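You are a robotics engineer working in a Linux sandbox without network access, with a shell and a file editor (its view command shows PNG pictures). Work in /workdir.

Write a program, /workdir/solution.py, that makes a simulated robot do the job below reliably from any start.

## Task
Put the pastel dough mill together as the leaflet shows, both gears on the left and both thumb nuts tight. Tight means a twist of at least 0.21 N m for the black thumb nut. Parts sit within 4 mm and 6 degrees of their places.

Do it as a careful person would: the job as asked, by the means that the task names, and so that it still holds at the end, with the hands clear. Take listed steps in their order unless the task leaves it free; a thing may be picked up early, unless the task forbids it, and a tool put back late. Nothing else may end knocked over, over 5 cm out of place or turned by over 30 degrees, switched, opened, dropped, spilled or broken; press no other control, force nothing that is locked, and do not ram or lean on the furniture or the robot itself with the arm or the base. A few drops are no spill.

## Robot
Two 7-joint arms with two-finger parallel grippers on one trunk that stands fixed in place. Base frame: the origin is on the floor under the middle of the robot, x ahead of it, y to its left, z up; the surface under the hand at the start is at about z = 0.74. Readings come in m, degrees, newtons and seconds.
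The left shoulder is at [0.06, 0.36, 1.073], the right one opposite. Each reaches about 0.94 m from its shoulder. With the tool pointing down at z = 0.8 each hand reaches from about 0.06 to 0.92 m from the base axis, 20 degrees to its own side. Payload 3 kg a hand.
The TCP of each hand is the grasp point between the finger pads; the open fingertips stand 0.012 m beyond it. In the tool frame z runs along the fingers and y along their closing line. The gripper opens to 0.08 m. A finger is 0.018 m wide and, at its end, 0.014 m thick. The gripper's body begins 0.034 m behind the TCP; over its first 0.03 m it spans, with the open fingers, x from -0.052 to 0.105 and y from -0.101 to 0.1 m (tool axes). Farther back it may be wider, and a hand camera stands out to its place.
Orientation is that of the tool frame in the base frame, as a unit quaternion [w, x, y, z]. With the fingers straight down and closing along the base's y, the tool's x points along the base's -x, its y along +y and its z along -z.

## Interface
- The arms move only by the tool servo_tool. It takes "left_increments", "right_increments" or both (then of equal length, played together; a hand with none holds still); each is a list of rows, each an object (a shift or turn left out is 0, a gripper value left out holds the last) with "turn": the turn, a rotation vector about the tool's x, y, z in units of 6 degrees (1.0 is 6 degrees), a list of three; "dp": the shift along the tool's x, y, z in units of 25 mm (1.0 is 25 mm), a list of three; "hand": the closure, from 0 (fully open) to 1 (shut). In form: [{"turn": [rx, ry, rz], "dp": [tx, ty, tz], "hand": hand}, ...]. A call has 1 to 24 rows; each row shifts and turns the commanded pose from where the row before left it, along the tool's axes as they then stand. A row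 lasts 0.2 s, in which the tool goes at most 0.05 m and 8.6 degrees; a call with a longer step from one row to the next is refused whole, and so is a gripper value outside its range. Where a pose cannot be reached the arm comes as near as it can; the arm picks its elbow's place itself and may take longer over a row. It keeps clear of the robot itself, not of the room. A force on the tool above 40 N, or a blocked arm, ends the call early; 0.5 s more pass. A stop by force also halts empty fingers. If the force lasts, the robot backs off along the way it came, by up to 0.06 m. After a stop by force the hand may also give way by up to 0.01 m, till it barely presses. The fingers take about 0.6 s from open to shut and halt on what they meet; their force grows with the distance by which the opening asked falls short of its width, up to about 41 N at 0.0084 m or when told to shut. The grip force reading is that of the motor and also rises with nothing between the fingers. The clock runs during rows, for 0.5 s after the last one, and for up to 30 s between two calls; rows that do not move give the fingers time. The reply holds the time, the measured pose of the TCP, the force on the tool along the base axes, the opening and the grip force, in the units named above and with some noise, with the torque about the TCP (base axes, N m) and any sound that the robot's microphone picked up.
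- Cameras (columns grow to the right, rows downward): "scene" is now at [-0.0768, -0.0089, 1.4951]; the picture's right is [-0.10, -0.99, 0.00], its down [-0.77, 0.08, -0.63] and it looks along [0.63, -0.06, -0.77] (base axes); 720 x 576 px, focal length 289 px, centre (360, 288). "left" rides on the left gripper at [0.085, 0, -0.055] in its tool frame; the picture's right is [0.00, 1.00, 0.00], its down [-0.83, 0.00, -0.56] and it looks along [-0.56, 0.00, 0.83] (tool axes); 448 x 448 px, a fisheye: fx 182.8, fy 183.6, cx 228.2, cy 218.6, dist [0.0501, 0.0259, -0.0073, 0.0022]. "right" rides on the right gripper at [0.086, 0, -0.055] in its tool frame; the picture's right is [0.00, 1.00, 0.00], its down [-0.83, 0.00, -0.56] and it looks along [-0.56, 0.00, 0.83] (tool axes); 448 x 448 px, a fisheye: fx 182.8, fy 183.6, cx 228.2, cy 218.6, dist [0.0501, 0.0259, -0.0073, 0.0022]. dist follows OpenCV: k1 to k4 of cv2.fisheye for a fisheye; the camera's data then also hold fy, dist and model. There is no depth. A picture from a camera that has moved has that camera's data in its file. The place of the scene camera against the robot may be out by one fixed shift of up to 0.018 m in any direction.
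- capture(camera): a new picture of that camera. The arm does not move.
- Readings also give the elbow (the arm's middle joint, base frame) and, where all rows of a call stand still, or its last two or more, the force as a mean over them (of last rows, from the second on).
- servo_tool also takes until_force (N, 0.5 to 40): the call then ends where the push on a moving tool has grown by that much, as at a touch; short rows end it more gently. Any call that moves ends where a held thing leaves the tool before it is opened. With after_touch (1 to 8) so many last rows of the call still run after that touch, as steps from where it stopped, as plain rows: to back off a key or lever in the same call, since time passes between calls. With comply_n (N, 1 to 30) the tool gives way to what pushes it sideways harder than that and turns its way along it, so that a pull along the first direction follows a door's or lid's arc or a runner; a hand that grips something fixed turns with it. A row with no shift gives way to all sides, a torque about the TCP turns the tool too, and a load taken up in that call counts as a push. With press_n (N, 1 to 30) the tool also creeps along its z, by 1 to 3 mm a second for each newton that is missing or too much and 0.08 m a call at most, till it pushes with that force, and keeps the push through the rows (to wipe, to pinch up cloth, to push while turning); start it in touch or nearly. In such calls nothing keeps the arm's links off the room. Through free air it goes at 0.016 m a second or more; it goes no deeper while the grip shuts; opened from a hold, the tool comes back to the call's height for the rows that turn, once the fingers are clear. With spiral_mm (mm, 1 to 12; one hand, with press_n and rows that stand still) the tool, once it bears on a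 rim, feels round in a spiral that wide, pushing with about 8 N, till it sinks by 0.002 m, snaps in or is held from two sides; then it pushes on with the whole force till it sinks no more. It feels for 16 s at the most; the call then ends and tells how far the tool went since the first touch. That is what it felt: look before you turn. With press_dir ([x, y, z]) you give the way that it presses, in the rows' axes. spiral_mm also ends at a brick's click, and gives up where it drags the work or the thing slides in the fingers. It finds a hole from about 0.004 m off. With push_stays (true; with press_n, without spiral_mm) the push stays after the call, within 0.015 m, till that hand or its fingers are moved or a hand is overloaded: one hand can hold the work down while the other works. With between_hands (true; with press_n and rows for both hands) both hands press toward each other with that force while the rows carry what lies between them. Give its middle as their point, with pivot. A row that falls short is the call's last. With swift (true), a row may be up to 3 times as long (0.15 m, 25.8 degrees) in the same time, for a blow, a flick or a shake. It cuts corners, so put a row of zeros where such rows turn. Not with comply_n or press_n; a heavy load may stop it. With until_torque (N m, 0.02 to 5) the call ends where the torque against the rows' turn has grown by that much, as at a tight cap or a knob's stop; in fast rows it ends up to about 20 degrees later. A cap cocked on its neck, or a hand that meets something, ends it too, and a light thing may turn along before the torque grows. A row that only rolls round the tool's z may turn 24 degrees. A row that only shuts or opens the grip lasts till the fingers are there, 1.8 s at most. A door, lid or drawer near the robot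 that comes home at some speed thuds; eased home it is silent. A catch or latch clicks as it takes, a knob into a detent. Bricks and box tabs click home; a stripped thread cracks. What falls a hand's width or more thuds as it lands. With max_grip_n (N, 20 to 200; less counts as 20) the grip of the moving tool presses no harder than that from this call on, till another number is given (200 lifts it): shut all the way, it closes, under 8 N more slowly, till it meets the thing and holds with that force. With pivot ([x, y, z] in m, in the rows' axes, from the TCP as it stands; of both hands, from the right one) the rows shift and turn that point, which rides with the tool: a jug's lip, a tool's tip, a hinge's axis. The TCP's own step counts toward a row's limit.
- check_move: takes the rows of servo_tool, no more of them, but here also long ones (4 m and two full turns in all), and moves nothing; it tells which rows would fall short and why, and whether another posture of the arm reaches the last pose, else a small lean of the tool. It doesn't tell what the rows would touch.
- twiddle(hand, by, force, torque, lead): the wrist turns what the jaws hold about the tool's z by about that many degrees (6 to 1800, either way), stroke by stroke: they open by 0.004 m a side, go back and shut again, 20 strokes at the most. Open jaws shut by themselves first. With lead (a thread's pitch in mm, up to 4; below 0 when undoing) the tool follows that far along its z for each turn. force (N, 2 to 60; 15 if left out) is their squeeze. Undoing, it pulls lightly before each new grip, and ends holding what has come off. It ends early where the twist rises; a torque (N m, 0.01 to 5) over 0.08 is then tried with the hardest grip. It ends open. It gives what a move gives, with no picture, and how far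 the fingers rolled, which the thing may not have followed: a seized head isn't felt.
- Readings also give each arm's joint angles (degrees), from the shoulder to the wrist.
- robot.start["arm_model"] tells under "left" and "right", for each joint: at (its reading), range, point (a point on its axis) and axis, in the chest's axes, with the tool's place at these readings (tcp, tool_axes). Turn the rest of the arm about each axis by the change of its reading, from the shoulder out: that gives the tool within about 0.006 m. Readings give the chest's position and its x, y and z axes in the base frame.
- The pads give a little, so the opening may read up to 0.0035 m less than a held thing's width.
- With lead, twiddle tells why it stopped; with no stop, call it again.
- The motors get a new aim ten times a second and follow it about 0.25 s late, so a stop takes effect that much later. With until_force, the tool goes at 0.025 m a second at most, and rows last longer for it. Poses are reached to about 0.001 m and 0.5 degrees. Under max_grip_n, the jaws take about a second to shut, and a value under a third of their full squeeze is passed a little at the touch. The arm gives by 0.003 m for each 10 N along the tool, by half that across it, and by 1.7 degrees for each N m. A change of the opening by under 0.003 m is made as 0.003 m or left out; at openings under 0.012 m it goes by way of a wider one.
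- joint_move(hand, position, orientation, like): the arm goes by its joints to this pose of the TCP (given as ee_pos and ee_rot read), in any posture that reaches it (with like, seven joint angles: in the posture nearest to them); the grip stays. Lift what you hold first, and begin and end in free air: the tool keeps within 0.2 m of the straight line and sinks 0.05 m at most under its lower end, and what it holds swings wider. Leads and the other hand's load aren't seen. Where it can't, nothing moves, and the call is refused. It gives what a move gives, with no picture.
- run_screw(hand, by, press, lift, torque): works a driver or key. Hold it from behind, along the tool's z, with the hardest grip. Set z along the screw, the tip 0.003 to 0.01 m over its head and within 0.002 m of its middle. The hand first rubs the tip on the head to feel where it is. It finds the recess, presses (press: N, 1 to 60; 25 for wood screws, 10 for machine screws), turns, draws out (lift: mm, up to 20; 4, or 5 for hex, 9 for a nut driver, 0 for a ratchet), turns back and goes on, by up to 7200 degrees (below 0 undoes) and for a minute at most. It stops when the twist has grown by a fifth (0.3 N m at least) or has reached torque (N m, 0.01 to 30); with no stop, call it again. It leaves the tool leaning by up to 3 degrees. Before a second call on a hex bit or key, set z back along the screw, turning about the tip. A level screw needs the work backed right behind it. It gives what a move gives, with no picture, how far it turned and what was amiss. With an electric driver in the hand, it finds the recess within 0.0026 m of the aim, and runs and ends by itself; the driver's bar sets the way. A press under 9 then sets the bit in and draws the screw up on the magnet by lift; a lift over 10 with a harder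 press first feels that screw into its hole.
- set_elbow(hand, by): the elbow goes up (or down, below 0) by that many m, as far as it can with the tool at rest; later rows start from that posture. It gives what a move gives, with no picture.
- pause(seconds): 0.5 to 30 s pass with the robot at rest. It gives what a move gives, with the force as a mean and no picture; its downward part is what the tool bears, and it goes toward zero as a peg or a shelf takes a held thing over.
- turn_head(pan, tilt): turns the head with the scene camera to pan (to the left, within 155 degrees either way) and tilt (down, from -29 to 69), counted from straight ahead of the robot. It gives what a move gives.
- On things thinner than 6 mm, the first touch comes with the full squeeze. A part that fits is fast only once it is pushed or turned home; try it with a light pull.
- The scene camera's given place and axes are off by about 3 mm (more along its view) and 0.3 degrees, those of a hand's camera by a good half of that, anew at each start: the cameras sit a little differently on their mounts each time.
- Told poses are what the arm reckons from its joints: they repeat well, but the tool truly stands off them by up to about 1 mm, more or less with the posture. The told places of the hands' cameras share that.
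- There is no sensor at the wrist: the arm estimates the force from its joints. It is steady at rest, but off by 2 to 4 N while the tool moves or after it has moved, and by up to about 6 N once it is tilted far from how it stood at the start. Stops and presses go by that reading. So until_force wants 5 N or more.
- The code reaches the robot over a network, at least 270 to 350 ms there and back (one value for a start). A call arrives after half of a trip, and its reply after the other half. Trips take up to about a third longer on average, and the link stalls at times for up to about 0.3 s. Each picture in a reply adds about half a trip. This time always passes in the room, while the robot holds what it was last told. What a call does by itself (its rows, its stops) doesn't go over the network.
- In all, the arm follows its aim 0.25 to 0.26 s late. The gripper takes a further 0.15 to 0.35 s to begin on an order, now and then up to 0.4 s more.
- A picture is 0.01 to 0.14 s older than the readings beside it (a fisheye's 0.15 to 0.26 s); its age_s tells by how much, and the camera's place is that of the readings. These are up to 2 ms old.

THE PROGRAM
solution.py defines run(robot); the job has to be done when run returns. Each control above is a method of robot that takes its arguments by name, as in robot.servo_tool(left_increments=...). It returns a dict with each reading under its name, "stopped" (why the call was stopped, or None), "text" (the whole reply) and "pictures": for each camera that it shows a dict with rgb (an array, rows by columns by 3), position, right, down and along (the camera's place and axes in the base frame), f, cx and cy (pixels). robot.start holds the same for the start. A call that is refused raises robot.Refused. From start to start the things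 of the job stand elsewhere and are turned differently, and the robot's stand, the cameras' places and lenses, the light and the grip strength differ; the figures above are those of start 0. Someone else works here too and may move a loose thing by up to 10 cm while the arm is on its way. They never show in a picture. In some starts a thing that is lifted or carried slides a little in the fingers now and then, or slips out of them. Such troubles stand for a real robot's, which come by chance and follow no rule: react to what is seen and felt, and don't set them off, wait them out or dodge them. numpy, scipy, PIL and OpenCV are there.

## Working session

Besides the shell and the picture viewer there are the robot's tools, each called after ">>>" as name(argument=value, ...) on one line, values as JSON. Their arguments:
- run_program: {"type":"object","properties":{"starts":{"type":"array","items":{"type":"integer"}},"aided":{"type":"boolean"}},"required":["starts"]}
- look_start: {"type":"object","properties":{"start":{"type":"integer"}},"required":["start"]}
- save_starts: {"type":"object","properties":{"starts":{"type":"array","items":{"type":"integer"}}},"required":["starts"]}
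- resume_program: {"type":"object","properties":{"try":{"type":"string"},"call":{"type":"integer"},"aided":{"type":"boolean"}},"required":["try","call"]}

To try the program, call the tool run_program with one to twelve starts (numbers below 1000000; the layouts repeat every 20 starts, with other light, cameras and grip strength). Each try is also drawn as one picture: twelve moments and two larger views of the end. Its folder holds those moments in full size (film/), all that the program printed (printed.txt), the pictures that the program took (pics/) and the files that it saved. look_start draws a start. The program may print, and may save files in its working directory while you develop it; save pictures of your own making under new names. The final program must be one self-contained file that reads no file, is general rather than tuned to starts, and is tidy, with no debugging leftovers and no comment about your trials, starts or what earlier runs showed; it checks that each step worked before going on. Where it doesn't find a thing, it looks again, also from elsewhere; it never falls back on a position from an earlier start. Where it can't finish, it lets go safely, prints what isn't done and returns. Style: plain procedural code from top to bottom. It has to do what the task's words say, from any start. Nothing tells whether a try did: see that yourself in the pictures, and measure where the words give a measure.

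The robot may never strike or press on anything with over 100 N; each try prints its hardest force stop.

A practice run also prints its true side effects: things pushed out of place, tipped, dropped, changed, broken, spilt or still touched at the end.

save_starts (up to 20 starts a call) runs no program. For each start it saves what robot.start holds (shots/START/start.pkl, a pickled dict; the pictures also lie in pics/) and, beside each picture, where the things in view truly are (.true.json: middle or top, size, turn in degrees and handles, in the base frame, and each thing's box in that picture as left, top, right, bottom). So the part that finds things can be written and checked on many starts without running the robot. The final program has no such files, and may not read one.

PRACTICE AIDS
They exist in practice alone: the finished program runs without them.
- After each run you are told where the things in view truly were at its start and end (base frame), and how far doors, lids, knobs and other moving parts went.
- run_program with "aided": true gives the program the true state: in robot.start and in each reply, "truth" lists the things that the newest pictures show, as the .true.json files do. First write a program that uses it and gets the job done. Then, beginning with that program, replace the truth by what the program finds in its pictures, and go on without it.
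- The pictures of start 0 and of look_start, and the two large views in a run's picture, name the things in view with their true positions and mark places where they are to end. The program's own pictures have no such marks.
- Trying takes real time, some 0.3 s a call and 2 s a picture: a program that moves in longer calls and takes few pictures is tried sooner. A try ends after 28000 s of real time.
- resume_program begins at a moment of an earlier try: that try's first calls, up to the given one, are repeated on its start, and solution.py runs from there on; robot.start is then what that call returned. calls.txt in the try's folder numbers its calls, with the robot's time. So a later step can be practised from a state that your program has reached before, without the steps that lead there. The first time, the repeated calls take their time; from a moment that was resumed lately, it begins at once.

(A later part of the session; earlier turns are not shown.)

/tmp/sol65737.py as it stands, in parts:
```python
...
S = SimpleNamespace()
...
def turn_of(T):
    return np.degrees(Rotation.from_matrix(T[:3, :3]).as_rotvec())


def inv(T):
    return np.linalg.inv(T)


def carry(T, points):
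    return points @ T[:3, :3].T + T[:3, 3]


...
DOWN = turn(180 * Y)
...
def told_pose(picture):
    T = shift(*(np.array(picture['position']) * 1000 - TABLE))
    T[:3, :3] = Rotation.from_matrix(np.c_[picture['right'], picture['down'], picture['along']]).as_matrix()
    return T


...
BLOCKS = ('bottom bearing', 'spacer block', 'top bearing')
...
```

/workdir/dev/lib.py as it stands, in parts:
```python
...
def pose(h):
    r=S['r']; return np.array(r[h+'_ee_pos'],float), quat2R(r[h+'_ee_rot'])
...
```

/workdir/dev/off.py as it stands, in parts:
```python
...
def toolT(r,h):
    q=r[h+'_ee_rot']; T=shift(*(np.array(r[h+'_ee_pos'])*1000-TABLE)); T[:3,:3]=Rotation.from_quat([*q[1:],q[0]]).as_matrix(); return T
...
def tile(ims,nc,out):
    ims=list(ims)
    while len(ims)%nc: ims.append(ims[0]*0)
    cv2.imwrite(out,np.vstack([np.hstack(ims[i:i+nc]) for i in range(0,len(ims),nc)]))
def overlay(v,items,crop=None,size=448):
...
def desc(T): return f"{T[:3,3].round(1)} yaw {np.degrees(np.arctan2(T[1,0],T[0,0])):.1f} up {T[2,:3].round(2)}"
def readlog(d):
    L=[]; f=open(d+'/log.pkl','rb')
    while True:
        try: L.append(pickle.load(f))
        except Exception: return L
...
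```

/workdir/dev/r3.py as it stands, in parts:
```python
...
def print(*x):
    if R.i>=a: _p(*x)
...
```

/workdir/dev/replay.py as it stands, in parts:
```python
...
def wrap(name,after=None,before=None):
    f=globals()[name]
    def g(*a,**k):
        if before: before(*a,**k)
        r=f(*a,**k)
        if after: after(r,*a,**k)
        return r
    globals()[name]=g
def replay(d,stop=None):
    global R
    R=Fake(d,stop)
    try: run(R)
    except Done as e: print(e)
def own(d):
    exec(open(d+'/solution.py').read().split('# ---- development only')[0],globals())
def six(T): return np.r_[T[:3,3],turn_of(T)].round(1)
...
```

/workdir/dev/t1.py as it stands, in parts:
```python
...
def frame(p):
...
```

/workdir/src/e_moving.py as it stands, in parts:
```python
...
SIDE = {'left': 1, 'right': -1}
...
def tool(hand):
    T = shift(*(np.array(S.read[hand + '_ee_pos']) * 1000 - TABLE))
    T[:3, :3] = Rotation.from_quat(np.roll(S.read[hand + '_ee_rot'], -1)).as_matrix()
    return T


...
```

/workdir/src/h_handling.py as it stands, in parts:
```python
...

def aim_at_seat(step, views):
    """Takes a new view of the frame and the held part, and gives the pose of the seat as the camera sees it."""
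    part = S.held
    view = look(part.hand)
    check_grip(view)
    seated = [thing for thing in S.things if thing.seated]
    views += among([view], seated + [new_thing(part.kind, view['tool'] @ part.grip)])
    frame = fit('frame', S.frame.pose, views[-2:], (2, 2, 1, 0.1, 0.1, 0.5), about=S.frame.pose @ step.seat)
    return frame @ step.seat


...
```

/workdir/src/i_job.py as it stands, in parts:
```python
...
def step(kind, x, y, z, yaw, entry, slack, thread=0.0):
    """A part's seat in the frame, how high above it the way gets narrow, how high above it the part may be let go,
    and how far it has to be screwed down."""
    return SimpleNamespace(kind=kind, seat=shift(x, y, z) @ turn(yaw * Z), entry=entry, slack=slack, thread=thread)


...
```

```bash
cd /workdir && cat dev/off.py dev/replay.py dev/r3.py dev/calls.py dev/tr.py; ls runs/013_start25 | head; cat runs/013_start25/printed.txt; cat runs/013_start38/printed.txt
```

```text
import os
os.environ['OMP_NUM_THREADS']=os.environ['OPENBLAS_NUM_THREADS']='1'
"""offline helpers"""
import sys,pickle,json,glob,os,time
_src=''.join(open(f).read() for f in sorted(glob.glob('/workdir/src/[a-y]_*.py')))
_fn='/tmp/sol%d.py'%(len(_src)); open(_fn,'w').write(_src)
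exec(compile(_src,_fn,'exec'))
np.set_printoptions(precision=2,suppress=True,linewidth=200)
def reset():
    S.rays={}; S.table_tone={}; S.mount={h:np.eye(4) for h in('left','right')}; S.things=[]; S.table=None; S.barred=[]
reset()
def toolT(r,h):
    q=r[h+'_ee_rot']; T=shift(*(np.array(r[h+'_ee_pos'])*1000-TABLE)); T[:3,:3]=Rotation.from_quat([*q[1:],q[0]]).as_matrix(); return T
def oldview(path,h):
    d=pickle.load(open(path,'rb')); return make_view(h,d['pic'],toolT(d['r'],h),d['r'][h+'_width']*1000)
def truepose(t):
    k=t['name']; c=np.array(t['centre'])*1000-TABLE; y=t['yaw']
    if k in('bottom bearing','spacer block','top bearing'): return k,shift(c[0],c[1],0)@turn((y+90)*Z)
    if k=='black thumb nut': return 'thumb nut',shift(c[0],c[1],0)
    if k=='top plate': return k,shift(c[0],c[1],14)@turn(y*Z)
    if k=='wooden rest': return 'plate rest',shift(c[0],c[1],0)@turn(y*Z)
    if k=='plain roller': return k,shift(*c)@turn(y*Z)@shift(6.5)
    if k=='hand wheel roller': return k,shift(*c)@turn(y*Z)@turn(-t['tilt']*Y)@shift(-17)
    if k=='leaflet': return k,shift(c[0],c[1],0)@turn(y*Z)@shift(0,-97,5)@turn(61*X)
    return k,shift(c[0],c[1],0)@turn(y*Z)
def tile(ims,nc,out):
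    ims=list(ims)
    while len(ims)%nc: ims.append(ims[0]*0)
    cv2.imwrite(out,np.vstack([np.hstack(ims[i:i+nc]) for i in range(0,len(ims),nc)]))
def overlay(v,items,crop=None,size=448):
    im=np.clip(255*(v['lens']['rgb'][...,::-1]/220.)**0.8,0,255).astype(np.uint8)
    c,h=np.array([228.,218]),224
    if crop is not None:
        p,d=project(v,crop[0][None].astype(float)); c=p[0]; h=max(12,crop[1]*183/d[0])
    s=size/2/h; A=np.array([[-s,0,size/2+s*c[0]],[0,-s,size/2+s*c[1]]])
    im=cv2.warpAffine(im,A,(size,size),flags=cv2.INTER_CUBIC)
    for k,T in items:
        for p in edge_points(v,k,T)[1]@A[:,:2].T+A[:,2]: cv2.circle(im,(int(p[0]*16),int(p[1]*16)),10,(255,0,0),-1,cv2.LINE_AA,4)
    return im
def cmap(v):
    pal=np.array([[0,200,0],[0,0,255],[0,220,255],[255,0,255],[255,255,255],[30,100,170]],np.float32)
    return np.clip(np.nan_to_num(v['colours'][...,:6])@pal*(v['free']>50)[...,None],0,255).astype(np.uint8)[::-1,::-1]
def desc(T): return f"{T[:3,3].round(1)} yaw {np.degrees(np.arctan2(T[1,0],T[0,0])):.1f} up {T[2,:3].round(2)}"
def readlog(d):
    L=[]; f=open(d+'/log.pkl','rb')
    while True:
        try: L.append(pickle.load(f))
        except Exception: return L
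def withpics(d):
    """log entries with rgb filled in lazily: returns log and dict index->png path"""
    L=readlog(d); files=sorted(glob.glob(d+'/pics/*.png'),key=lambda p:int(os.path.basename(p).split('_')[0])); files=[p for p in files if not os.path.basename(p).startswith('000')]
    idx=[i for i,(n,kw,r) in enumerate(L) if i and not isinstance(r,str) and r.get('pictures')]
    return L,dict(zip(idx,files))
def logviews(d,only=None):
    L,P=withpics(d); rd={}; out=[]; S.camera_to_tool={h:inv(told_pose(L[0][2]['pictures'][h]))@toolT(L[0][2],h) for h in SIDE}
    for i,(n,kw,r) in enumerate(L):
        if isinstance(r,str): continue
        rd.update(r)
        if i in P and (only is None or not out or i in only):
            h=kw['camera']; pic=dict(r['pictures'][h],rgb=cv2.imread(P[i])[...,::-1])
            v=make_view(h,pic,rd[h+'_width']*1000); v['truth']=r.get('truth'); v['call']=i; out.append(v)
    return out
def alltruth(V):
    seen={}
    for v in V:
        for t in v['truth'] or []:
            k,T=truepose(t)
            if not any(k==a and norm(T[:3,3]-B[:3,3])<8 for a,B in seen.values()): seen[len(seen)]=(k,T)
    return list(seen.values())
"""replay(dir, hooks): runs the code that made a log against its logged replies"""
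exec(open('/workdir/dev/off.py').read())
class Done(BaseException): pass
class Fake:
    class Refused(Exception): pass
    def __init__(s,d,stop=None):
        s.L,s.P=withpics(d); s.start=s.L[0][2]; s.i=0; s.stop=stop
    def __getattr__(s,n):
        def g(**kw):
            s.i+=1
            if s.i>=len(s.L) or (s.stop and s.i>=s.stop): raise Done('end')
            m,k,r=s.L[s.i]
            if m!=n: raise Done('diverged at %d: %s vs logged %s'%(s.i,n,m))
            if isinstance(r,str): raise s.Refused(r)
            if s.i in s.P:
                h=k['camera']; r=dict(r,pictures={h:dict(r['pictures'][h],rgb=cv2.imread(s.P[s.i])[...,::-1])})
            return r
        return g
def wrap(name,after=None,before=None):
    f=globals()[name]
    def g(*a,**k):
        if before: before(*a,**k)
        r=f(*a,**k)
        if after: after(r,*a,**k)
        return r
    globals()[name]=g
def replay(d,stop=None):
    global R
    R=Fake(d,stop)
    try: run(R)
    except Done as e: print(e)
def own(d):
    exec(open(d+'/solution.py').read().split('# ---- development only')[0],globals())
def six(T): return np.r_[T[:3,3],turn_of(T)].round(1)
def quiet(d,stop=None):
    import io,contextlib
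    with contextlib.redirect_stdout(io.StringIO()): replay(d,stop)
def at(d,t):
    for i,(n,k,r) in enumerate(readlog(d)):
        if not isinstance(r,str) and r.get('clock',0)>=t: return i
"""story of a run: dev/r3.py dir t0 t1 [picture calls]"""
exec(open('/workdir/dev/replay.py').read())
d=sys.argv[1]; own(d); a,b=at(d,float(sys.argv[2])),at(d,float(sys.argv[3])); want=[int(x) for x in sys.argv[4:]]; ims=[]
def say(*x):
    if R.i>=a: print(R.i,*x)
def plan(r,part,*k):
    if r: say('plan',part.kind,r.hand,'cost %.1f'%r.cost,'lean %.0f'%angle(-Z,(r.pose@r.grasp)[:3,2]),'grasp',r.grasp[:3,3].round(),'direct' if r.then else 'move',desc(part.pose))
wrap('first_workable',plan)
g0=[0]
def cg(r,view):
    p=S.held; c=shift(*carry(g0[0],middle(p.kind))); dd=six(inv(c)@p.grip@inv(g0[0])@c)
    if np.abs(dd).max()>0: say('slide',p.kind,dd)
wrap('check_grip',cg,lambda v: g0.__setitem__(0,S.held.grip.copy()))
wrap('lose',lambda r,t: say('lose',t.kind,desc(t.pose)))
def bm(r,kind,poses,views):
    if r[0]<0.55: say('  match',kind,'%.2f'%r[0],'' if r[1] is None else desc(r[1]))
wrap('best_match',bm)
def lk(v,hand):
    if R.i in want:
        it=[(t.kind,t.pose) for t in S.things if t.kind!='leaflet']+([(S.held.kind,v['tool']@S.held.grip)] if S.held else [])
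        im=overlay(v,[],size=560) if os.environ.get('RAW') else overlay(v,it,size=560); cv2.putText(im,str(R.i),(2,14),0,0.5,(0,255,255),1); ims.append(im)
wrap('look',lk)
def ez(r,hand,goal,*k):
    if not r: say('  stop',hand,'miss',(tool(hand)-goal)[:3,3].round(1),S.read[hand+'_wrist_force'],'at',(inv(S.frame.pose)@tool(hand))[:3,3].round(1))
wrap('ease',ez)
_p=print
def print(*x):
    if R.i>=a: _p(*x)
replay(d,b)
if ims: tile(ims,3,'viz/a.png')
exec(open('/workdir/dev/off.py').read())
L=readlog(sys.argv[1]); a,b=int(sys.argv[2]),int(sys.argv[3]); rd={}
for i,(n,kw,r) in enumerate(L):
    if isinstance(r,str):
        print(i,n,'REFUSED',r[:150]); continue
    rd.update(r)
    if a<=i<b:
        h=kw.get('camera') or kw.get('hand') or next((k.split('_')[0] for k in kw if k.endswith('increments')),'left')
        T=toolT(rd,h); rows=kw.get(h+'_increments',[])
        print(i,n[:5],h[0],len(rows),'g' if 'until_force' in kw else '',rd.get('clock'),T[:3,3].round(1),'yaw%.1f'%np.degrees(np.arctan2(-T[1,0],-T[0,0])),'ln%.1f'%angle(-Z,T[:3,2]),'w%.1f'%(rd[h+'_width']*1000),rd[h+'_wrist_force'],(r.get('stopped') or '')[20:75],r['text'][:70] if n=='check_move' else '')
"""truth changes of a thing: dev/tr.py dir name i0 i1"""
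exec(open('/workdir/dev/off.py').read())
L=readlog(sys.argv[1]); last=None
for i,(n,k,r) in enumerate(L):
    if int(sys.argv[3])<=i<int(sys.argv[4]) and not isinstance(r,str) and r.get('truth') and n=='capture':
        now=[((np.array(t['centre'])*1000-TABLE).round().tolist(),t['yaw'],t.get('tilt')) for t in r['truth'] if sys.argv[2] in t['name']]
        if now!=last and now: print(i,r.get('clock',''),*now)
        last=now
calls.txt
film
film.png
log.pkl
pics
printed.txt
solution.py
487 s: the spacer block does not go into its seat
640 s: the spacer block does not go into its seat
679 s: the spacer block has turned in the fingers
718 s: the spacer block has turned in the fingers
874 s: the top bearing slipped out of the fingers
922 s: the top bearing has turned in the fingers
The mill is together.
real 1583 cpu 69
335 s: the bottom bearing does not go into its seat
439 s: the hand wheel roller slipped out of the fingers
597 s: the fingers did not get the spacer block as planned
855 s: the top bearing has turned in the fingers
893 s: the top bearing slipped out of the fingers
935 s: the top bearing slipped out of the fingers
The mill is together.
real 1582 cpu 72
```

```bash
cd /workdir && cat > dev/ins.py <<'EOF'
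"""insertion stats: dev/ins.py dirs"""
exec(open('/workdir/dev/replay.py').read())
for d in sys.argv[1:]:
    own(d); st={}
    def la(r,step,views):
        p=S.held; st['n']=st.get('n',0)+1
        st['seat']=r
    wrap('aim_at_seat',la)
    def truth(name):
        for n,k,r in R.L[:R.i+1][::-1]:
            if not isinstance(r,str) and r.get('truth'):
                for t in r['truth']:
                    if t['name']==name: return t
    def b(step): st.clear(); st['step']=step; st['stops']=[]
    def ez(r,hand,goal,*k):
        if 'step' in st and not r and S.held: st['stops'].append((st['n'],(inv(S.frame.pose@st['step'].seat)@tool(hand)@S.held.grip)[:3,3].round(1).tolist()))
    wrap('ease',ez)
    f0=lower_into
    def lower_into(step):
        b(step); p=S.held; ok=False
        try: r=f0(step); ok=True; return r
        finally:
            if step.kind in BLOCKS and 'seat' in st:
                print(d[-7:],R.i,p.hand[0],step.kind[:6],step.seat[1,3],'ok' if ok else 'FAIL','aims',st['n']-1,'seat-vs-frame',six(inv(S.frame.pose@step.seat)@st['seat'])[[0,1,2,5]],'grip',six(inv(p.grip)@DOWN),'first stop',[s for s in st['stops']][:1],flush=True)
            st.clear()
    quiet0=print
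    replay(d)
    print({h:six(S.mount[h]) for h in SIDE})
EOF
(python3 dev/ins.py runs/013_start2{0,1,3,5,8} > /tmp/i1.txt 2>&1 &) ; python3 dev/ins.py runs/013_start3{2,3,5,8,9} > /tmp/i2.txt 2>&1; sleep 20; cat /tmp/i1.txt /tmp/i2.txt | grep -v ' s: '
```

```text
start20 84 l bottom 75.0 ok aims 1 seat-vs-frame [ 0.1 -0.5 -0.3 -0.1] grip [-0.2 -0.2 18.7  0.3  0.3  0.4] first stop []
start20 111 l bottom -75.0 ok aims 1 seat-vs-frame [-0.1  0.2  0.8 -0.1] grip [-0.4 -0.3 18.7  0.1 -0.2  0.7] first stop []
start20 171 r spacer 75.0 ok aims 1 seat-vs-frame [-0.  -0.1 -0.3 -0. ] grip [ 1.8 -1.1 36.6 -0.5 -0.1  0.5] first stop []
start20 200 l spacer -75.0 ok aims 1 seat-vs-frame [-0.2 -0.2  1.  -0.1] grip [-0.5 -0.4 36.8 -0.4 -0.2  0.3] first stop []
start20 258 l top be 75.0 ok aims 1 seat-vs-frame [ 0.6 -0.4  0.4 -0. ] grip [  -0.1    0.3   37.9    0.2   -0.6 -179.4] first stop [(2, [1.2, -0.2, 0.7])]
start20 286 l top be -75.0 ok aims 1 seat-vs-frame [ 0.4 -0.1  0.3  0. ] grip [  -0.4    0.2   36.8    0.2   -0.3 -178.8] first stop []
The mill is together.
{'left': array([-0.2,  1.8, -1.4, -0.3,  0.3, -0.1]), 'right': array([-0.7, -0. ,  0.3, -0.1,  0.2, -0.3])}
start21 80 l bottom 75.0 ok aims 1 seat-vs-frame [-0.   0.1 -0.2 -0.1] grip [ 0.3  0.1 18.   0.3  0.1  0.1] first stop []
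start21 125 l bottom -75.0 ok aims 1 seat-vs-frame [-0.4  0.4  0.2 -0.1] grip [ 0.5 -0.  18.   0.2  0.1 -0.2] first stop []
start21 201 r spacer 75.0 ok aims 1 seat-vs-frame [ 0.3 -0.2 -0.5 -0. ] grip [-2.1  0.7 36.  -0.1 -0.2 -0.5] first stop []
start21 231 l spacer -75.0 ok aims 1 seat-vs-frame [-0.6  0.3  0.6 -0.1] grip [-0.5  0.2 36.5 -0.1 -0.1  0.3] first stop []
start21 289 l top be 75.0 ok aims 1 seat-vs-frame [-0.3 -0.1  0.6 -0.1] grip [  -0.3   -0.1   37.7   -0.4   -0.5 -179.1] first stop [(2, [-0.6, -0.1, 0.6])]
start21 318 l top be -75.0 ok aims 1 seat-vs-frame [-0.5  0.2  0.4 -0.1] grip [ 0.1  0.1 37.7 -0.1 -0.1 -0.2] first stop []
The mill is together.
{'left': array([ 1.7,  1.3, -2.4,  0. ,  0. , -0.1]), 'right': array([-0.3, -1.2,  0. , -0.1,  0.4,  0. ])}
start23 81 l bottom 75.0 ok aims 1 seat-vs-frame [ 0.2 -0.1 -0.3  0.1] grip [-0.3  0.1 18.1 -0.2  0.5  0.8] first stop []
start23 132 r bottom -75.0 ok aims 2 seat-vs-frame [-0.2 -0.6  0.2  0. ] grip [  -0.1   -0.2   17.3   -0.5    0.2 -179.8] first stop [(2, [-0.9, -0.0, 86.2])]
start23 207 l spacer 75.0 ok aims 1 seat-vs-frame [ 0.1 -0.1 -0.3  0. ] grip [-0.3  0.3 36.8 -0.1 -0.3  0.6] first stop []
start23 241 r spacer -75.0 ok aims 2 seat-vs-frame [-0.3 -0.3 -0.  -0. ] grip [   2.    -0.1   36.    -0.    -0.7 -179.9] first stop [(2, [-1.3, 0.2, 63.5])]
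start23 296 l top be 75.0 ok aims 1 seat-vs-frame [ 0.6  0.5  0.5 -0.1] grip [ -0.6   0.1  37.4   0.   -0.3 179.9] first stop [(2, [0.8, 0.5, 0.3])]
start23 326 r top be -75.0 ok aims 1 seat-vs-frame [-0.2 -0.3  0.4 -0. ] grip [-2.  -0.1 38.   0.2  0.1  0.3] first stop [(2, [-0.5, 0.2, 0.2])]
The mill is together.
{'left': array([-0.5,  0.3, -1.2,  0.3, -0.1, -0. ]), 'right': array([-0.3,  0.7, -1.7, -0.2,  0. ,  0. ])}
start25 78 l bottom 75.0 ok aims 1 seat-vs-frame [-0.  -0.4 -0.1 -0. ] grip [-0.6 -0.4 19.4  0.2 16.1  1.2] first stop []
start25 106 l bottom -75.0 ok aims 1 seat-vs-frame [-0.3  0.   0.7  0. ] grip [-0.7 -0.6 18.1 -0.1  0.1  0.1] first stop []
start25 164 r spacer 75.0 ok aims 1 seat-vs-frame [-0.2  0.3 -0.1  0.1] grip [-1.4 -1.1 36.1  0.1  0.2  0.9] first stop []
start25 256 r spacer -75.0 FAIL aims 14 seat-vs-frame [-0.3  0.7 -0.1 -0.1] grip [  -1.4   -0.1   38.1  -24.     0.2 -173.7] first stop [(2, [0.5, 1.0, 67.6])]
start25 352 r spacer -75.0 FAIL aims 14 seat-vs-frame [-0.1  0.6  0.4  0.1] grip [-1.1 -0.1 36.6  0.3  0.2 -4.1] first stop [(2, [0.4, -0.7, 65.2])]
start25 423 r spacer -75.0 ok aims 1 seat-vs-frame [-0.1  0.5  0.4  0. ] grip [-0.4 -1.4 36.4  0.1  0.   0.2] first stop []
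start25 527 l top be 75.0 ok aims 1 seat-vs-frame [-0.2 -0.3  0.2  0. ] grip [-0.1 -0.2 37.8  0.1  0.   1.9] first stop [(2, [-0.1, -0.3, 0.6])]
start25 557 r top be -75.0 ok aims 1 seat-vs-frame [-0.2  0.3  0.4  0.1] grip [-0.3 -0.6 36.6 -0.1  0.5  2.4] first stop [(2, [-0.4, 0.2, 1.1])]
The mill is together.
{'left': array([-2.4,  1. , -3.2, -0.2,  0.3,  0. ]), 'right': array([ 2.2,  1.8, -3.3, -0.2, -0. ,  0. ])}
start28 138 r bottom 75.0 ok aims 4 seat-vs-frame [1.5 0.4 0.5 0.2] grip [  1.4  -0.1  21.1   0.3  -0.2 179.9] first stop [(2, [2.0, 0.8, 88.8])]
start28 207 l bottom -75.0 ok aims 1 seat-vs-frame [-0.   0.4  0.8  0. ] grip [ 0.4 -0.4 21.7 -0.5 -0.3 -0.7] first stop []
start28 265 l spacer 75.0 ok aims 1 seat-vs-frame [-0.1  0.3  1.   0.1] grip [  -0.7    0.3   36.7    0.1    0.2 -179.8] first stop []
start28 293 l spacer -75.0 ok aims 1 seat-vs-frame [-0.3  0.5  0.6  0.1] grip [   0.1    0.5   39.5   -0.2   -0.2 -179.9] first stop []
start28 350 l top be 75.0 ok aims 1 seat-vs-frame [-0.2  0.1  0.5  0.1] grip [   0.6    0.4   37.2   -0.3    0.3 -179. ] first stop [(2, [-1.2, -0.2, 0.4])]
start28 378 l top be -75.0 ok aims 1 seat-vs-frame [-0.4  0.2  0.5  0.1] grip [   0.5    0.1   38.1    0.6   -0.3 -179.2] first stop [(2, [-0.4, 0.3, 1.3])]
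The mill is together.
{'left': array([-0.6, -0.1,  0. , -0.4,  0.2, -0. ]), 'right': array([ 1.1,  0.8,  1. , -0.1, -0.1, -0. ])}
start32 78 l bottom 75.0 ok aims 1 seat-vs-frame [-0.7  0.4  0.6 -0. ] grip [  0.2  -0.1  18.2  -0.1   0.1 180. ] first stop []
start32 105 l bottom -75.0 ok aims 1 seat-vs-frame [-1.1  0.3  0.  -0. ] grip [ -0.1  -0.1  19.1 -12.6  -0.2 179.5] first stop []
start32 164 r spacer 75.0 ok aims 1 seat-vs-frame [ 0.5 -0.4  0.1  0. ] grip [-0.6  0.9 36.   0.1 -0.  -0.1] first stop []
start32 192 r spacer -75.0 ok aims 1 seat-vs-frame [ 0.2 -0.2  0.9 -0. ] grip [-2.9  1.1 37.  -0.2 -0.5  0.9] first stop []
start32 247 l top be 75.0 ok aims 1 seat-vs-frame [-0.1  0.2 -0.7 -0. ] grip [ 0.3  0.2 37.  -0.  -0.1  0.1] first stop [(2, [-0.1, -0.2, 0.5])]
start32 277 r top be -75.0 ok aims 1 seat-vs-frame [ 0.3 -0.5  1.2 -0. ] grip [-0.   0.6 37.  -0.1 -0.4 -2.6] first stop [(2, [0.7, -0.4, 0.5])]
Not done: thumb nut
{'left': array([ 0.8,  0.7, -3.1, -0.3, -0. ,  0. ]), 'right': array([-0.2,  1.7, -3.8,  0.2,  0.2,  0.2])}
start33 97 r bottom 75.0 ok aims 1 seat-vs-frame [0.  0.2 0.1 0. ] grip [ 2.3 -0.2 18.8  0.   0.4  0.4] first stop []
start33 143 r bottom -75.0 ok aims 1 seat-vs-frame [-0.2  0.4  0.5  0. ] grip [  -0.9    0.2   18.3    0.2    0.2 -180. ] first stop []
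start33 222 l spacer 75.0 ok aims 1 seat-vs-frame [ 0.5 -0.2  0.7 -0.1] grip [  -0.3   -0.    36.7    0.    -0.5 -179.7] first stop []
start33 250 l spacer -75.0 ok aims 1 seat-vs-frame [-0.2  0.2  0.3 -0. ] grip [-0.  -0.  39.9 -0.2 -0.1  0. ] first stop []
start33 308 l top be 75.0 ok aims 1 seat-vs-frame [ 0.1  0.1  0.6 -0. ] grip [   0.2   -0.1   43.    10.5    2.9 -151.4] first stop []
start33 338 r top be -75.0 ok aims 1 seat-vs-frame [-0.4  0.2  1.1 -0. ] grip [ 1.9 -0.4 38.2  0.1 -0.  -0.8] first stop [(2, [-0.2, -0.0, 0.3])]
The mill is together.
{'left': array([ 0.8,  1.3, -0.1,  0. , -0.1,  0.2]), 'right': array([-1.1,  1.1, -3.3, -0.2,  0.1,  0.2])}
start35 92 l bottom 75.0 ok aims 4 seat-vs-frame [ 0.1  1.2  0.5 -0. ] grip [  0.3  -0.8  19.3  24.9   0.2 177.5] first stop [(2, [-0.4, 1.5, 85.7])]
start35 120 l bottom -75.0 ok aims 1 seat-vs-frame [-0.3  0.4  0.  -0.2] grip [ 0.4  0.9 19.  -0.3 -0.1  0.1] first stop []
start35 177 l spacer 75.0 ok aims 1 seat-vs-frame [-0.1  0.2 -0.5  0. ] grip [ 0.4  0.9 36.7 -0.4  0.  -0.2] first stop []
start35 207 r spacer -75.0 ok aims 1 seat-vs-frame [-0.1 -0.5  0.4  0. ] grip [-0.5  0.6 35.8  0.2  0.1 -0.1] first stop []
start35 262 r top be 75.0 ok aims 1 seat-vs-frame [ 0.7 -0.9  0.9  0. ] grip [   2.3    0.1   37.7   10.7    2.9 -150.3] first stop []
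start35 290 r top be -75.0 ok aims 1 seat-vs-frame [ 0.  -0.5  0.6  0.1] grip [-0.7  0.6 37.5  0.3 -0.  -0.8] first stop [(2, [0.3, -0.5, 0.1])]
The mill is together.
{'left': array([ 0. ,  0.4, -0.8,  0. ,  0.1,  0.2]), 'right': array([-1.4, -1. , -3.8, -0.1,  0.2, -0. ])}
start38 81 l bottom 75.0 ok aims 1 seat-vs-frame [ 0.2 -0.1 -0.3 -0. ] grip [ 0.3 -0.5 18.4 -0.1  0.2 -0. ] first stop []
start38 175 r bottom -75.0 FAIL aims 14 seat-vs-frame [-0.4  1.2 -0.2  0. ] grip [ -1.5   1.   18.5   0.1  -0.5 179.7] first stop [(2, [0.4, 1.4, 88.3])]
start38 214 r bottom -75.0 ok aims 3 seat-vs-frame [-0.4  1.2 -0.1 -0. ] grip [ -1.7   0.9  18.8   0.4   0.  179.7] first stop [(2, [-0.3, 1.3, 88.3])]
start38 292 r spacer 75.0 ok aims 1 seat-vs-frame [-0.4  0.2 -0.3  0.1] grip [ 1.1 -1.  36.7 -0.2  0.1  0.2] first stop []
start38 341 l spacer -75.0 ok aims 1 seat-vs-frame [-0.2 -0.   0.7 -0. ] grip [ 0.2 -0.3 36.8  0.3 -0.4  0.1] first stop []
start38 395 l top be 75.0 ok aims 1 seat-vs-frame [-0.1 -0.1 -0.2  0. ] grip [ 0.1 -0.1 37.3  0.5  0.1  1.9] first stop [(2, [0.1, -0.4, 0.3])]
start38 451 r top be -75.0 FAIL aims 6 seat-vs-frame [-0.3  1.   0.   0. ] grip [   2.2    1.4   40.9    4.6   -0.3 -176.1] first stop [(2, [0.1, 1.0, 23.2])]
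start38 523 r top be -75.0 ok aims 1 seat-vs-frame [-0.6  0.5  0.2  0.1] grip [ 1.8 -0.4 37.5 -0.4 -0.   1.5] first stop [(2, [0.3, 0.4, -0.0])]
The mill is together.
{'left': array([ 0.6,  0.5, -2.1, -0. ,  0.2,  0.1]), 'right': array([ 2.3, -0. , -1.9, -0.4,  0.1, -0. ])}
start39 105 r bottom 75.0 ok aims 1 seat-vs-frame [-0.2  0.1 -0.3  0. ] grip [ 1.2 -1.5 18.7  0.   0.5 -0.1] first stop []
start39 134 l bottom -75.0 ok aims 1 seat-vs-frame [-0.3 -0.3  0.2 -0. ] grip [ 0.2 -0.2 19.1 -0.1 -0.3  0.4] first stop []
start39 190 r spacer 75.0 ok aims 1 seat-vs-frame [-0.4  0.2 -0.5  0.1] grip [-0.3 -1.5 35.9 -0.1  0.2 -0.2] first stop []
start39 219 l spacer -75.0 ok aims 1 seat-vs-frame [-0.2 -0.2  0.3  0. ] grip [ 0.4 -0.2 37.1 -0.1 -0.  -0. ] first stop []
start39 300 r top be 75.0 ok aims 6 seat-vs-frame [-0.3  0.4  0.2  0.1] grip [  -2.7    0.8   37.7    0.3    0.3 -177.7] first stop [(2, [-0.2, 1.2, 24.2])]
start39 328 r top be -75.0 ok aims 1 seat-vs-frame [-0.4  0.4  0.4  0.1] grip [ 1.4 -1.  36.9 -0.1  0.2  1.8] first stop [(2, [-0.7, 0.4, 1.3])]
The mill is together.
{'left': array([ 0.4,  0.5, -2.4, -0.1,  0.2,  0.3]), 'right': array([ 1.4,  0.9, -2.1, -0.3,  0. , -0.3])}
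```

```bash
cd /workdir && cat > dev/aim.py <<'EOF'
exec(open('/workdir/dev/replay.py').read())
d=sys.argv[1]; own(d); want=[int(x) for x in sys.argv[2:]]; ims=[]; keep=[]
def la(r,step,views):
    p=S.held; v=views[-1]
    if any(w<=R.i for w in want):
        want.pop(0)
        fr=r@inv(step.seat)
        print(R.i,p.kind,six(inv(S.frame.pose@step.seat)@r),'tool',six(inv(S.frame.pose@step.seat)@v['tool']@DOWN))
        top=carry(r,np.array([0,0,step.entry]))
        ims.append(overlay(v,[('frame',fr)],size=700))
        ims.append(overlay(v,[('frame',fr)],crop=(top,45),size=700))
wrap('aim_at_seat',la)
quiet_=replay(d,max(want)+8)
tile(ims,2,'viz/a.png')
EOF
python3 dev/aim.py runs/013_start38 112 118; python3 dev/calls.py runs/013_start38 98 125
```

```text
115 bottom bearing [-0.5  1.1 -0.1  0.1  0.1  0. ] tool [ -4.2   4.7 116.3  -0.1  -0.7 179.7]
120 bottom bearing [-0.5  1.1 -0.1  0.1  0.1  0. ] tool [  -3.3    4.6  116.1    0.1    0.7 -179.9]
end
98 servo r 1  224.9 [ 603.2 -109.3   19.2] yaw33.0 ln0.3 w21.0 [0.8, 0.7, -1.6]  
99 captu r 0  224.9 [ 603.2 -109.3   19.2] yaw33.0 ln0.3 w21.0 [0.8, 0.7, -1.6]  
100 servo r 24  231.2 [ 469.4 -120.   178.4] yaw165.5 ln0.2 w21.0 [0.9, 2.0, -2.7]  
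101 servo r 6  233.3 [ 456.3 -122.9  178. ] yaw-180.0 ln0.1 w21.0 [0.6, -1.1, -0.7]  
102 captu r 0  233.3 [ 456.3 -122.9  178. ] yaw-180.0 ln0.1 w21.0 [0.6, -1.1, -0.7]  
103 servo r 1 g 235.1 [ 455.6 -122.8  178.8] yaw-180.0 ln0.1 w21.0 [0.6, -0.4, -1.1]  
104 servo r 5 g 237.0 [ 455.3 -122.7  156.5] yaw179.7 ln0.6 w21.0 [0.9, -0.2, -0.8]  
105 captu r 0  237.0 [ 455.3 -122.7  156.5] yaw179.7 ln0.6 w21.0 [0.9, -0.2, -0.8]  
106 servo r 1 g 238.7 [ 455.4 -122.9  153. ] yaw179.7 ln0.6 w21.0 [0.6, 0.4, -0.8]  
107 servo r 2 g 240.0 [ 455.8 -122.7  149.1] yaw-179.8 ln0.4 w21.0 [-0.1, 1.4, -2.0]  
108 servo r 9 g 242.5 [ 456.5 -122.5  147. ] yaw179.7 ln0.3 w21.0 [-0.3, 1.4, -0.7] ght hand): the force on the tool changed by as much as  
109 servo r 2  243.7 [ 456.  -122.6  156.2] yaw179.7 ln0.3 w21.0 [1.4, 1.0, -2.9]  
110 captu r 0  243.7 [ 456.  -122.6  156.2] yaw179.7 ln0.3 w21.0 [1.4, 1.0, -2.9]  
111 servo r 1 g 245.6 [ 455.8 -122.4  152.9] yaw179.7 ln0.4 w21.0 [0.4, 1.9, -1.9]  
112 servo r 2 g 246.8 [ 456.3 -122.5  148.7] yaw-179.9 ln0.7 w21.0 [0.4, 1.0, -1.4]  
113 servo r 9 g 249.2 [ 455.9 -122.1  147.1] yaw179.5 ln0.5 w21.0 [1.2, 0.7, -0.7] ght hand): the force on the tool changed by as much as  
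114 servo r 2  250.5 [ 455.8 -122.6  156.1] yaw179.5 ln0.5 w21.0 [0.1, 0.0, -2.1]  
115 captu r 0  250.5 [ 455.8 -122.6  156.1] yaw179.5 ln0.5 w21.0 [0.1, 0.0, -2.1]  
116 servo r 1 g 252.3 [ 456.6 -122.8  152.5] yaw179.5 ln0.5 w21.0 [0.8, 1.6, -0.8]  
117 servo r 2 g 253.6 [ 456.4 -122.6  149. ] yaw179.5 ln0.5 w21.0 [1.1, 1.9, -1.3]  
118 servo r 9 g 255.8 [ 457.5 -122.3  147.1] yaw-179.9 ln0.5 w21.0 [0.6, 2.9, -0.1] ght hand): the force on the tool changed by as much as  
119 servo r 2  257.0 [ 456.6 -122.6  155.7] yaw-179.9 ln0.5 w21.0 [-0.3, 0.8, -1.0]  
120 captu r 0  257.0 [ 456.6 -122.6  155.7] yaw-179.9 ln0.5 w21.0 [-0.3, 0.8, -1.0]  
121 servo r 1 g 258.9 [ 454.8 -122.5  152.6] yaw179.5 ln0.7 w21.0 [0.4, 1.2, -1.7]  
122 servo r 2 g 260.1 [ 454.5 -122.3  149.2] yaw179.5 ln0.5 w21.0 [0.4, -0.4, -1.6]  
123 servo r 9 g 262.6 [ 455.  -122.4  146.9] yaw179.5 ln0.5 w21.0 [0.4, -0.1, -0.6] ght hand): the force on the tool changed by as much as  
124 servo r 2  263.9 [ 454.5 -122.7  156.2] yaw179.5 ln0.5 w21.0 [0.0, 0.7, -2.9]  
```

View /workdir/viz/a.png

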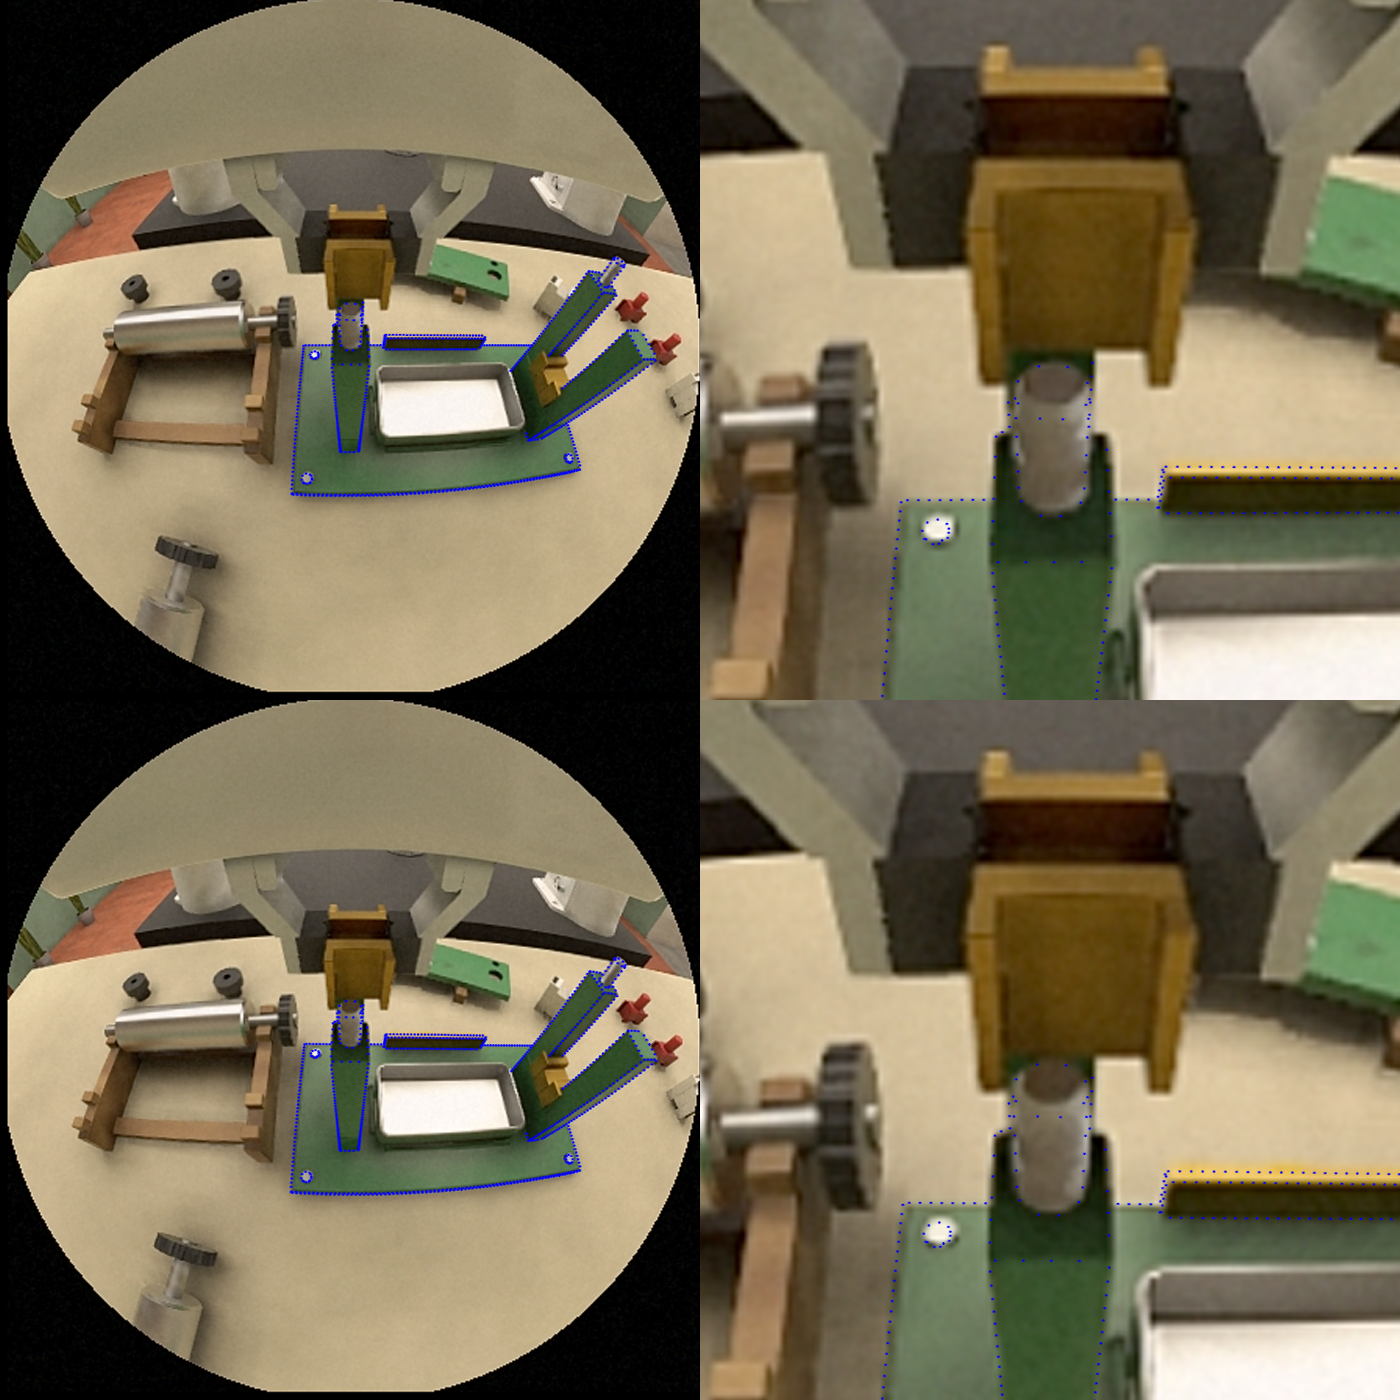

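```bash
cd /workdir && cat > dev/aim2.py <<'EOF'
exec(open('/workdir/dev/replay.py').read())
d=sys.argv[1]; own(d); want=[int(x) for x in sys.argv[2:]]; ims=[]
def la(r,step,views):
    p=S.held; v=views[-1]
    if any(w<=R.i for w in want):
        want.pop(0)
        A=inv(S.frame.pose@step.seat)
        print(R.i,p.kind,'seat',six(A@r),'view tool',six(A@v['tool']@DOWN),'read tool',six(A@tool(p.hand)@DOWN),'part',six(A@v['tool']@p.grip))
        top=carry(r,np.array([0,0,step.entry]))
        ims.append(overlay(dict(v,free=v['free']*0+1e4),[(p.kind,v['tool']@p.grip)],crop=(top,45),size=700))
wrap('aim_at_seat',la)
replay(d,max(want)+8)
tile(ims,2,'viz/a.png')
print(desc(S.frame.pose))
for h in SIDE: print(h,six(inv(S.camera_to_tool[h])))
for i,(n,k,r) in enumerate(R.L):
    if n=='capture' and i<130:
        h=k['camera']; T=toolT(r,h); print(i,h,r['pictures'][h].get('age_s'),six(inv(T)@told_pose(r['pictures'][h])@S.camera_to_tool[h]))
EOF
python3 dev/aim2.py runs/013_start38 105 115
```

```text
105 bottom bearing seat [-0.3  1.2 -0.   0.   0.1  0. ] view tool [ -4.3   4.5 116.6   0.4  -0.8 179.7] read tool [ -2.3   2.  116.8   0.5  -0.7 179.7] part [-2.9  3.7 97.6  0.2  0.2 -0.2]
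115 bottom bearing seat [-0.5  1.1 -0.1  0.1  0.1  0. ] view tool [ -4.2   4.7 116.3  -0.1  -0.7 179.7] read tool [ -1.8   2.1 116.4   0.1  -0.7 179.6] part [-2.7  3.7 97.7  0.1 -0.1 -0. ]
end
[457.6 -49.7  -0.3] yaw -0.0 up [-0. -0.  1.]
left [ 85.5   0.2 -54.6 -26.8 -26.9  87. ]
right [ 86.2   1.3 -54.1 -26.8 -26.8  87.1]Traceback (most recent call last):
  File "/workdir/dev/aim2.py", line 18, in <module>
    h=k['camera']; T=toolT(r,h); print(i,h,r['pictures'][h].get('age_s'),six(inv(T)@told_pose(r['pictures'][h])@S.camera_to_tool[h]))
                     ~~~~~^^^^^
  File "<string>", line 13, in toolT
KeyError: 'left_ee_rot'
```

View /workdir/viz/a.png

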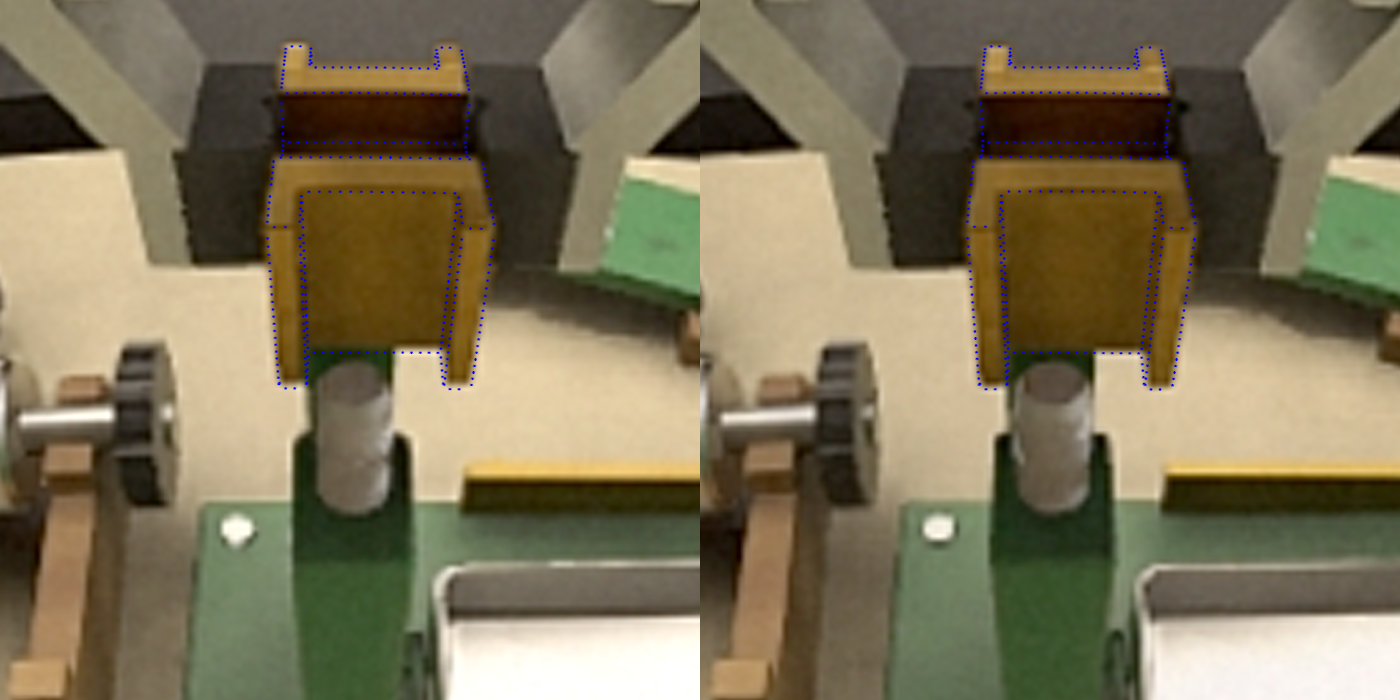

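```bash
cd /workdir && cat > dev/aim3.py <<'EOF'
exec(open('/workdir/dev/off.py').read())
L=readlog(sys.argv[1]); rd={}
for i,(n,k,r) in enumerate(L):
    if isinstance(r,str): continue
    rd.update(r)
    for h in ([k['camera']] if n=='capture' else SIDE if n=='start' else []):
        if i<int(sys.argv[2]):
            T=toolT(rd,h); C=told_pose(r['pictures'][h]); M=inv(T)@C
            print(i,h[0],'yaw %.0f'%np.degrees(np.arctan2(-T[1,0],-T[0,0])),T[:3,3].round(),M[:3,3].round(1),turn_of(M).round(1))
EOF
python3 dev/aim3.py runs/013_start38 135 | sort -k2,2 -s
```

```text
0 l yaw -0 [643. 178. 317.] [ 85.5   0.2 -54.6] [-26.8 -26.9  87. ]
3 l yaw -0 [420. 300. 310.] [ 85.5   0.4 -54.6] [-26.9 -26.9  87. ]
5 l yaw -0 [681. 300. 310.] [ 85.5   0.1 -54.4] [-26.9 -26.9  87. ]
7 l yaw -0 [680.  -0. 311.] [ 85.5   0.4 -54.3] [-26.8 -26.8  87. ]
24 l yaw -0 [427. -51. 232.] [ 85.4   0.2 -54.6] [-26.8 -26.9  87. ]
26 l yaw -100 [457. -42. 192.] [ 85.2  -0.6 -54.6] [-26.8 -26.7  87.1]
29 l yaw 60 [467. -72. 210.] [ 85.    0.2 -54.5] [-26.8 -26.9  87.1]
32 l yaw 60 [610. 224. 103.] [ 85.    0.5 -54.6] [-26.8 -26.9  87.1]
35 l yaw 60 [576. 165. 101.] [ 85.    0.6 -54.4] [-26.8 -26.7  87.1]
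41 l yaw 61 [575. 165.  20.] [ 85.1   0.6 -54.5] [-26.8 -26.9  87.1]
44 l yaw -90 [458. -37. 180.] [ 85.2  -0.2 -54.9] [-26.8 -26.8  87.1]
48 l yaw -89 [457. -36.  40.] [ 85.6  -0.4 -54.8] [-26.8 -26.8  87. ]
56 l yaw -39 [458. -36. 169.] [ 85.5   0.2 -54.6] [-26.8 -26.8  87.1]
58 l yaw -139 [458. -36. 170.] [ 85.2  -0.3 -54.7] [-26.8 -26.7  87.1]
61 l yaw -161 [501. -19. 156.] [ 84.5  -0.5 -54.7] [-26.8 -26.7  87. ]
64 l yaw -161 [565.   2. 105.] [ 84.7  -0.4 -54.6] [-26.8 -26.9  87.1]
70 l yaw -161 [566.   2.  19.] [ 85.1  -0.4 -54.3] [-26.8 -26.9  87.2]
73 l yaw -0 [458.  25. 178.] [ 85.5   0.2 -54.6] [-26.9 -26.8  87. ]
76 l yaw -0 [458.  24. 156.] [ 85.6   0.5 -54.5] [-26.9 -26.9  87.1]
84 l yaw 50 [459.  25. 172.] [ 85.1   0.6 -54.7] [-26.8 -26.8  87.2]
86 l yaw -50 [459.  25. 173.] [ 85.6  -0.2 -54.7] [-26.9 -26.7  87.1]
0 r yaw -0 [ 494. -260.  376.] [ 86.2   1.3 -54.1] [-26.8 -26.8  87.1]
10 r yaw -0 [ 680. -300.  311.] [ 86.1   1.2 -54.4] [-26.9 -26.8  87.1]
12 r yaw -0 [ 420. -300.  310.] [ 86.2   1.1 -54. ] [-26.8 -26.8  87.1]
14 r yaw -0 [420.   0. 310.] [ 86.3   0.9 -53.9] [-26.9 -26.8  87.1]
16 r yaw -0 [427. -52. 237.] [ 86.3   1.  -54.1] [-26.9 -26.8  87.1]
18 r yaw 100 [458. -62. 192.] [ 83.7   1.2 -54.4] [-26.7 -26.8  87.1]
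21 r yaw -60 [466. -32. 210.] [ 86.2  -0.5 -54.3] [-26.7 -26.8  87.1]
90 r yaw 33 [660. -73.  99.] [ 85.5   1.4 -54.2] [-26.9 -26.8  87.1]
93 r yaw 33 [ 603. -112.  100.] [ 85.2   1.6 -54.2] [-26.8 -26.9  87. ]
99 r yaw 33 [ 603. -109.   19.] [ 85.2   1.6 -54.3] [-26.7 -26.8  87.1]
102 r yaw -180 [ 456. -123.  178.] [ 84.2  -0.9 -54.3] [-26.8 -26.8  87.1]
105 r yaw 180 [ 455. -123.  156.] [ 84.2  -1.1 -54. ] [-26.7 -26.8  87.1]
110 r yaw 180 [ 456. -123.  156.] [ 84.   -1.  -54.2] [-26.7 -26.9  87.1]
115 r yaw 180 [ 456. -123.  156.] [ 83.7  -1.4 -54.2] [-26.8 -26.7  87. ]
120 r yaw -180 [ 457. -123.  156.] [ 83.8  -1.3 -54.4] [-26.8 -26.7  87.1]
125 r yaw 180 [ 454. -123.  156.] [ 83.7  -1.  -54.2] [-26.8 -26.7  87. ]
130 r yaw 180 [ 456. -122.  156.] [ 83.8  -1.1 -54. ] [-26.8 -26.8  87.2]
```

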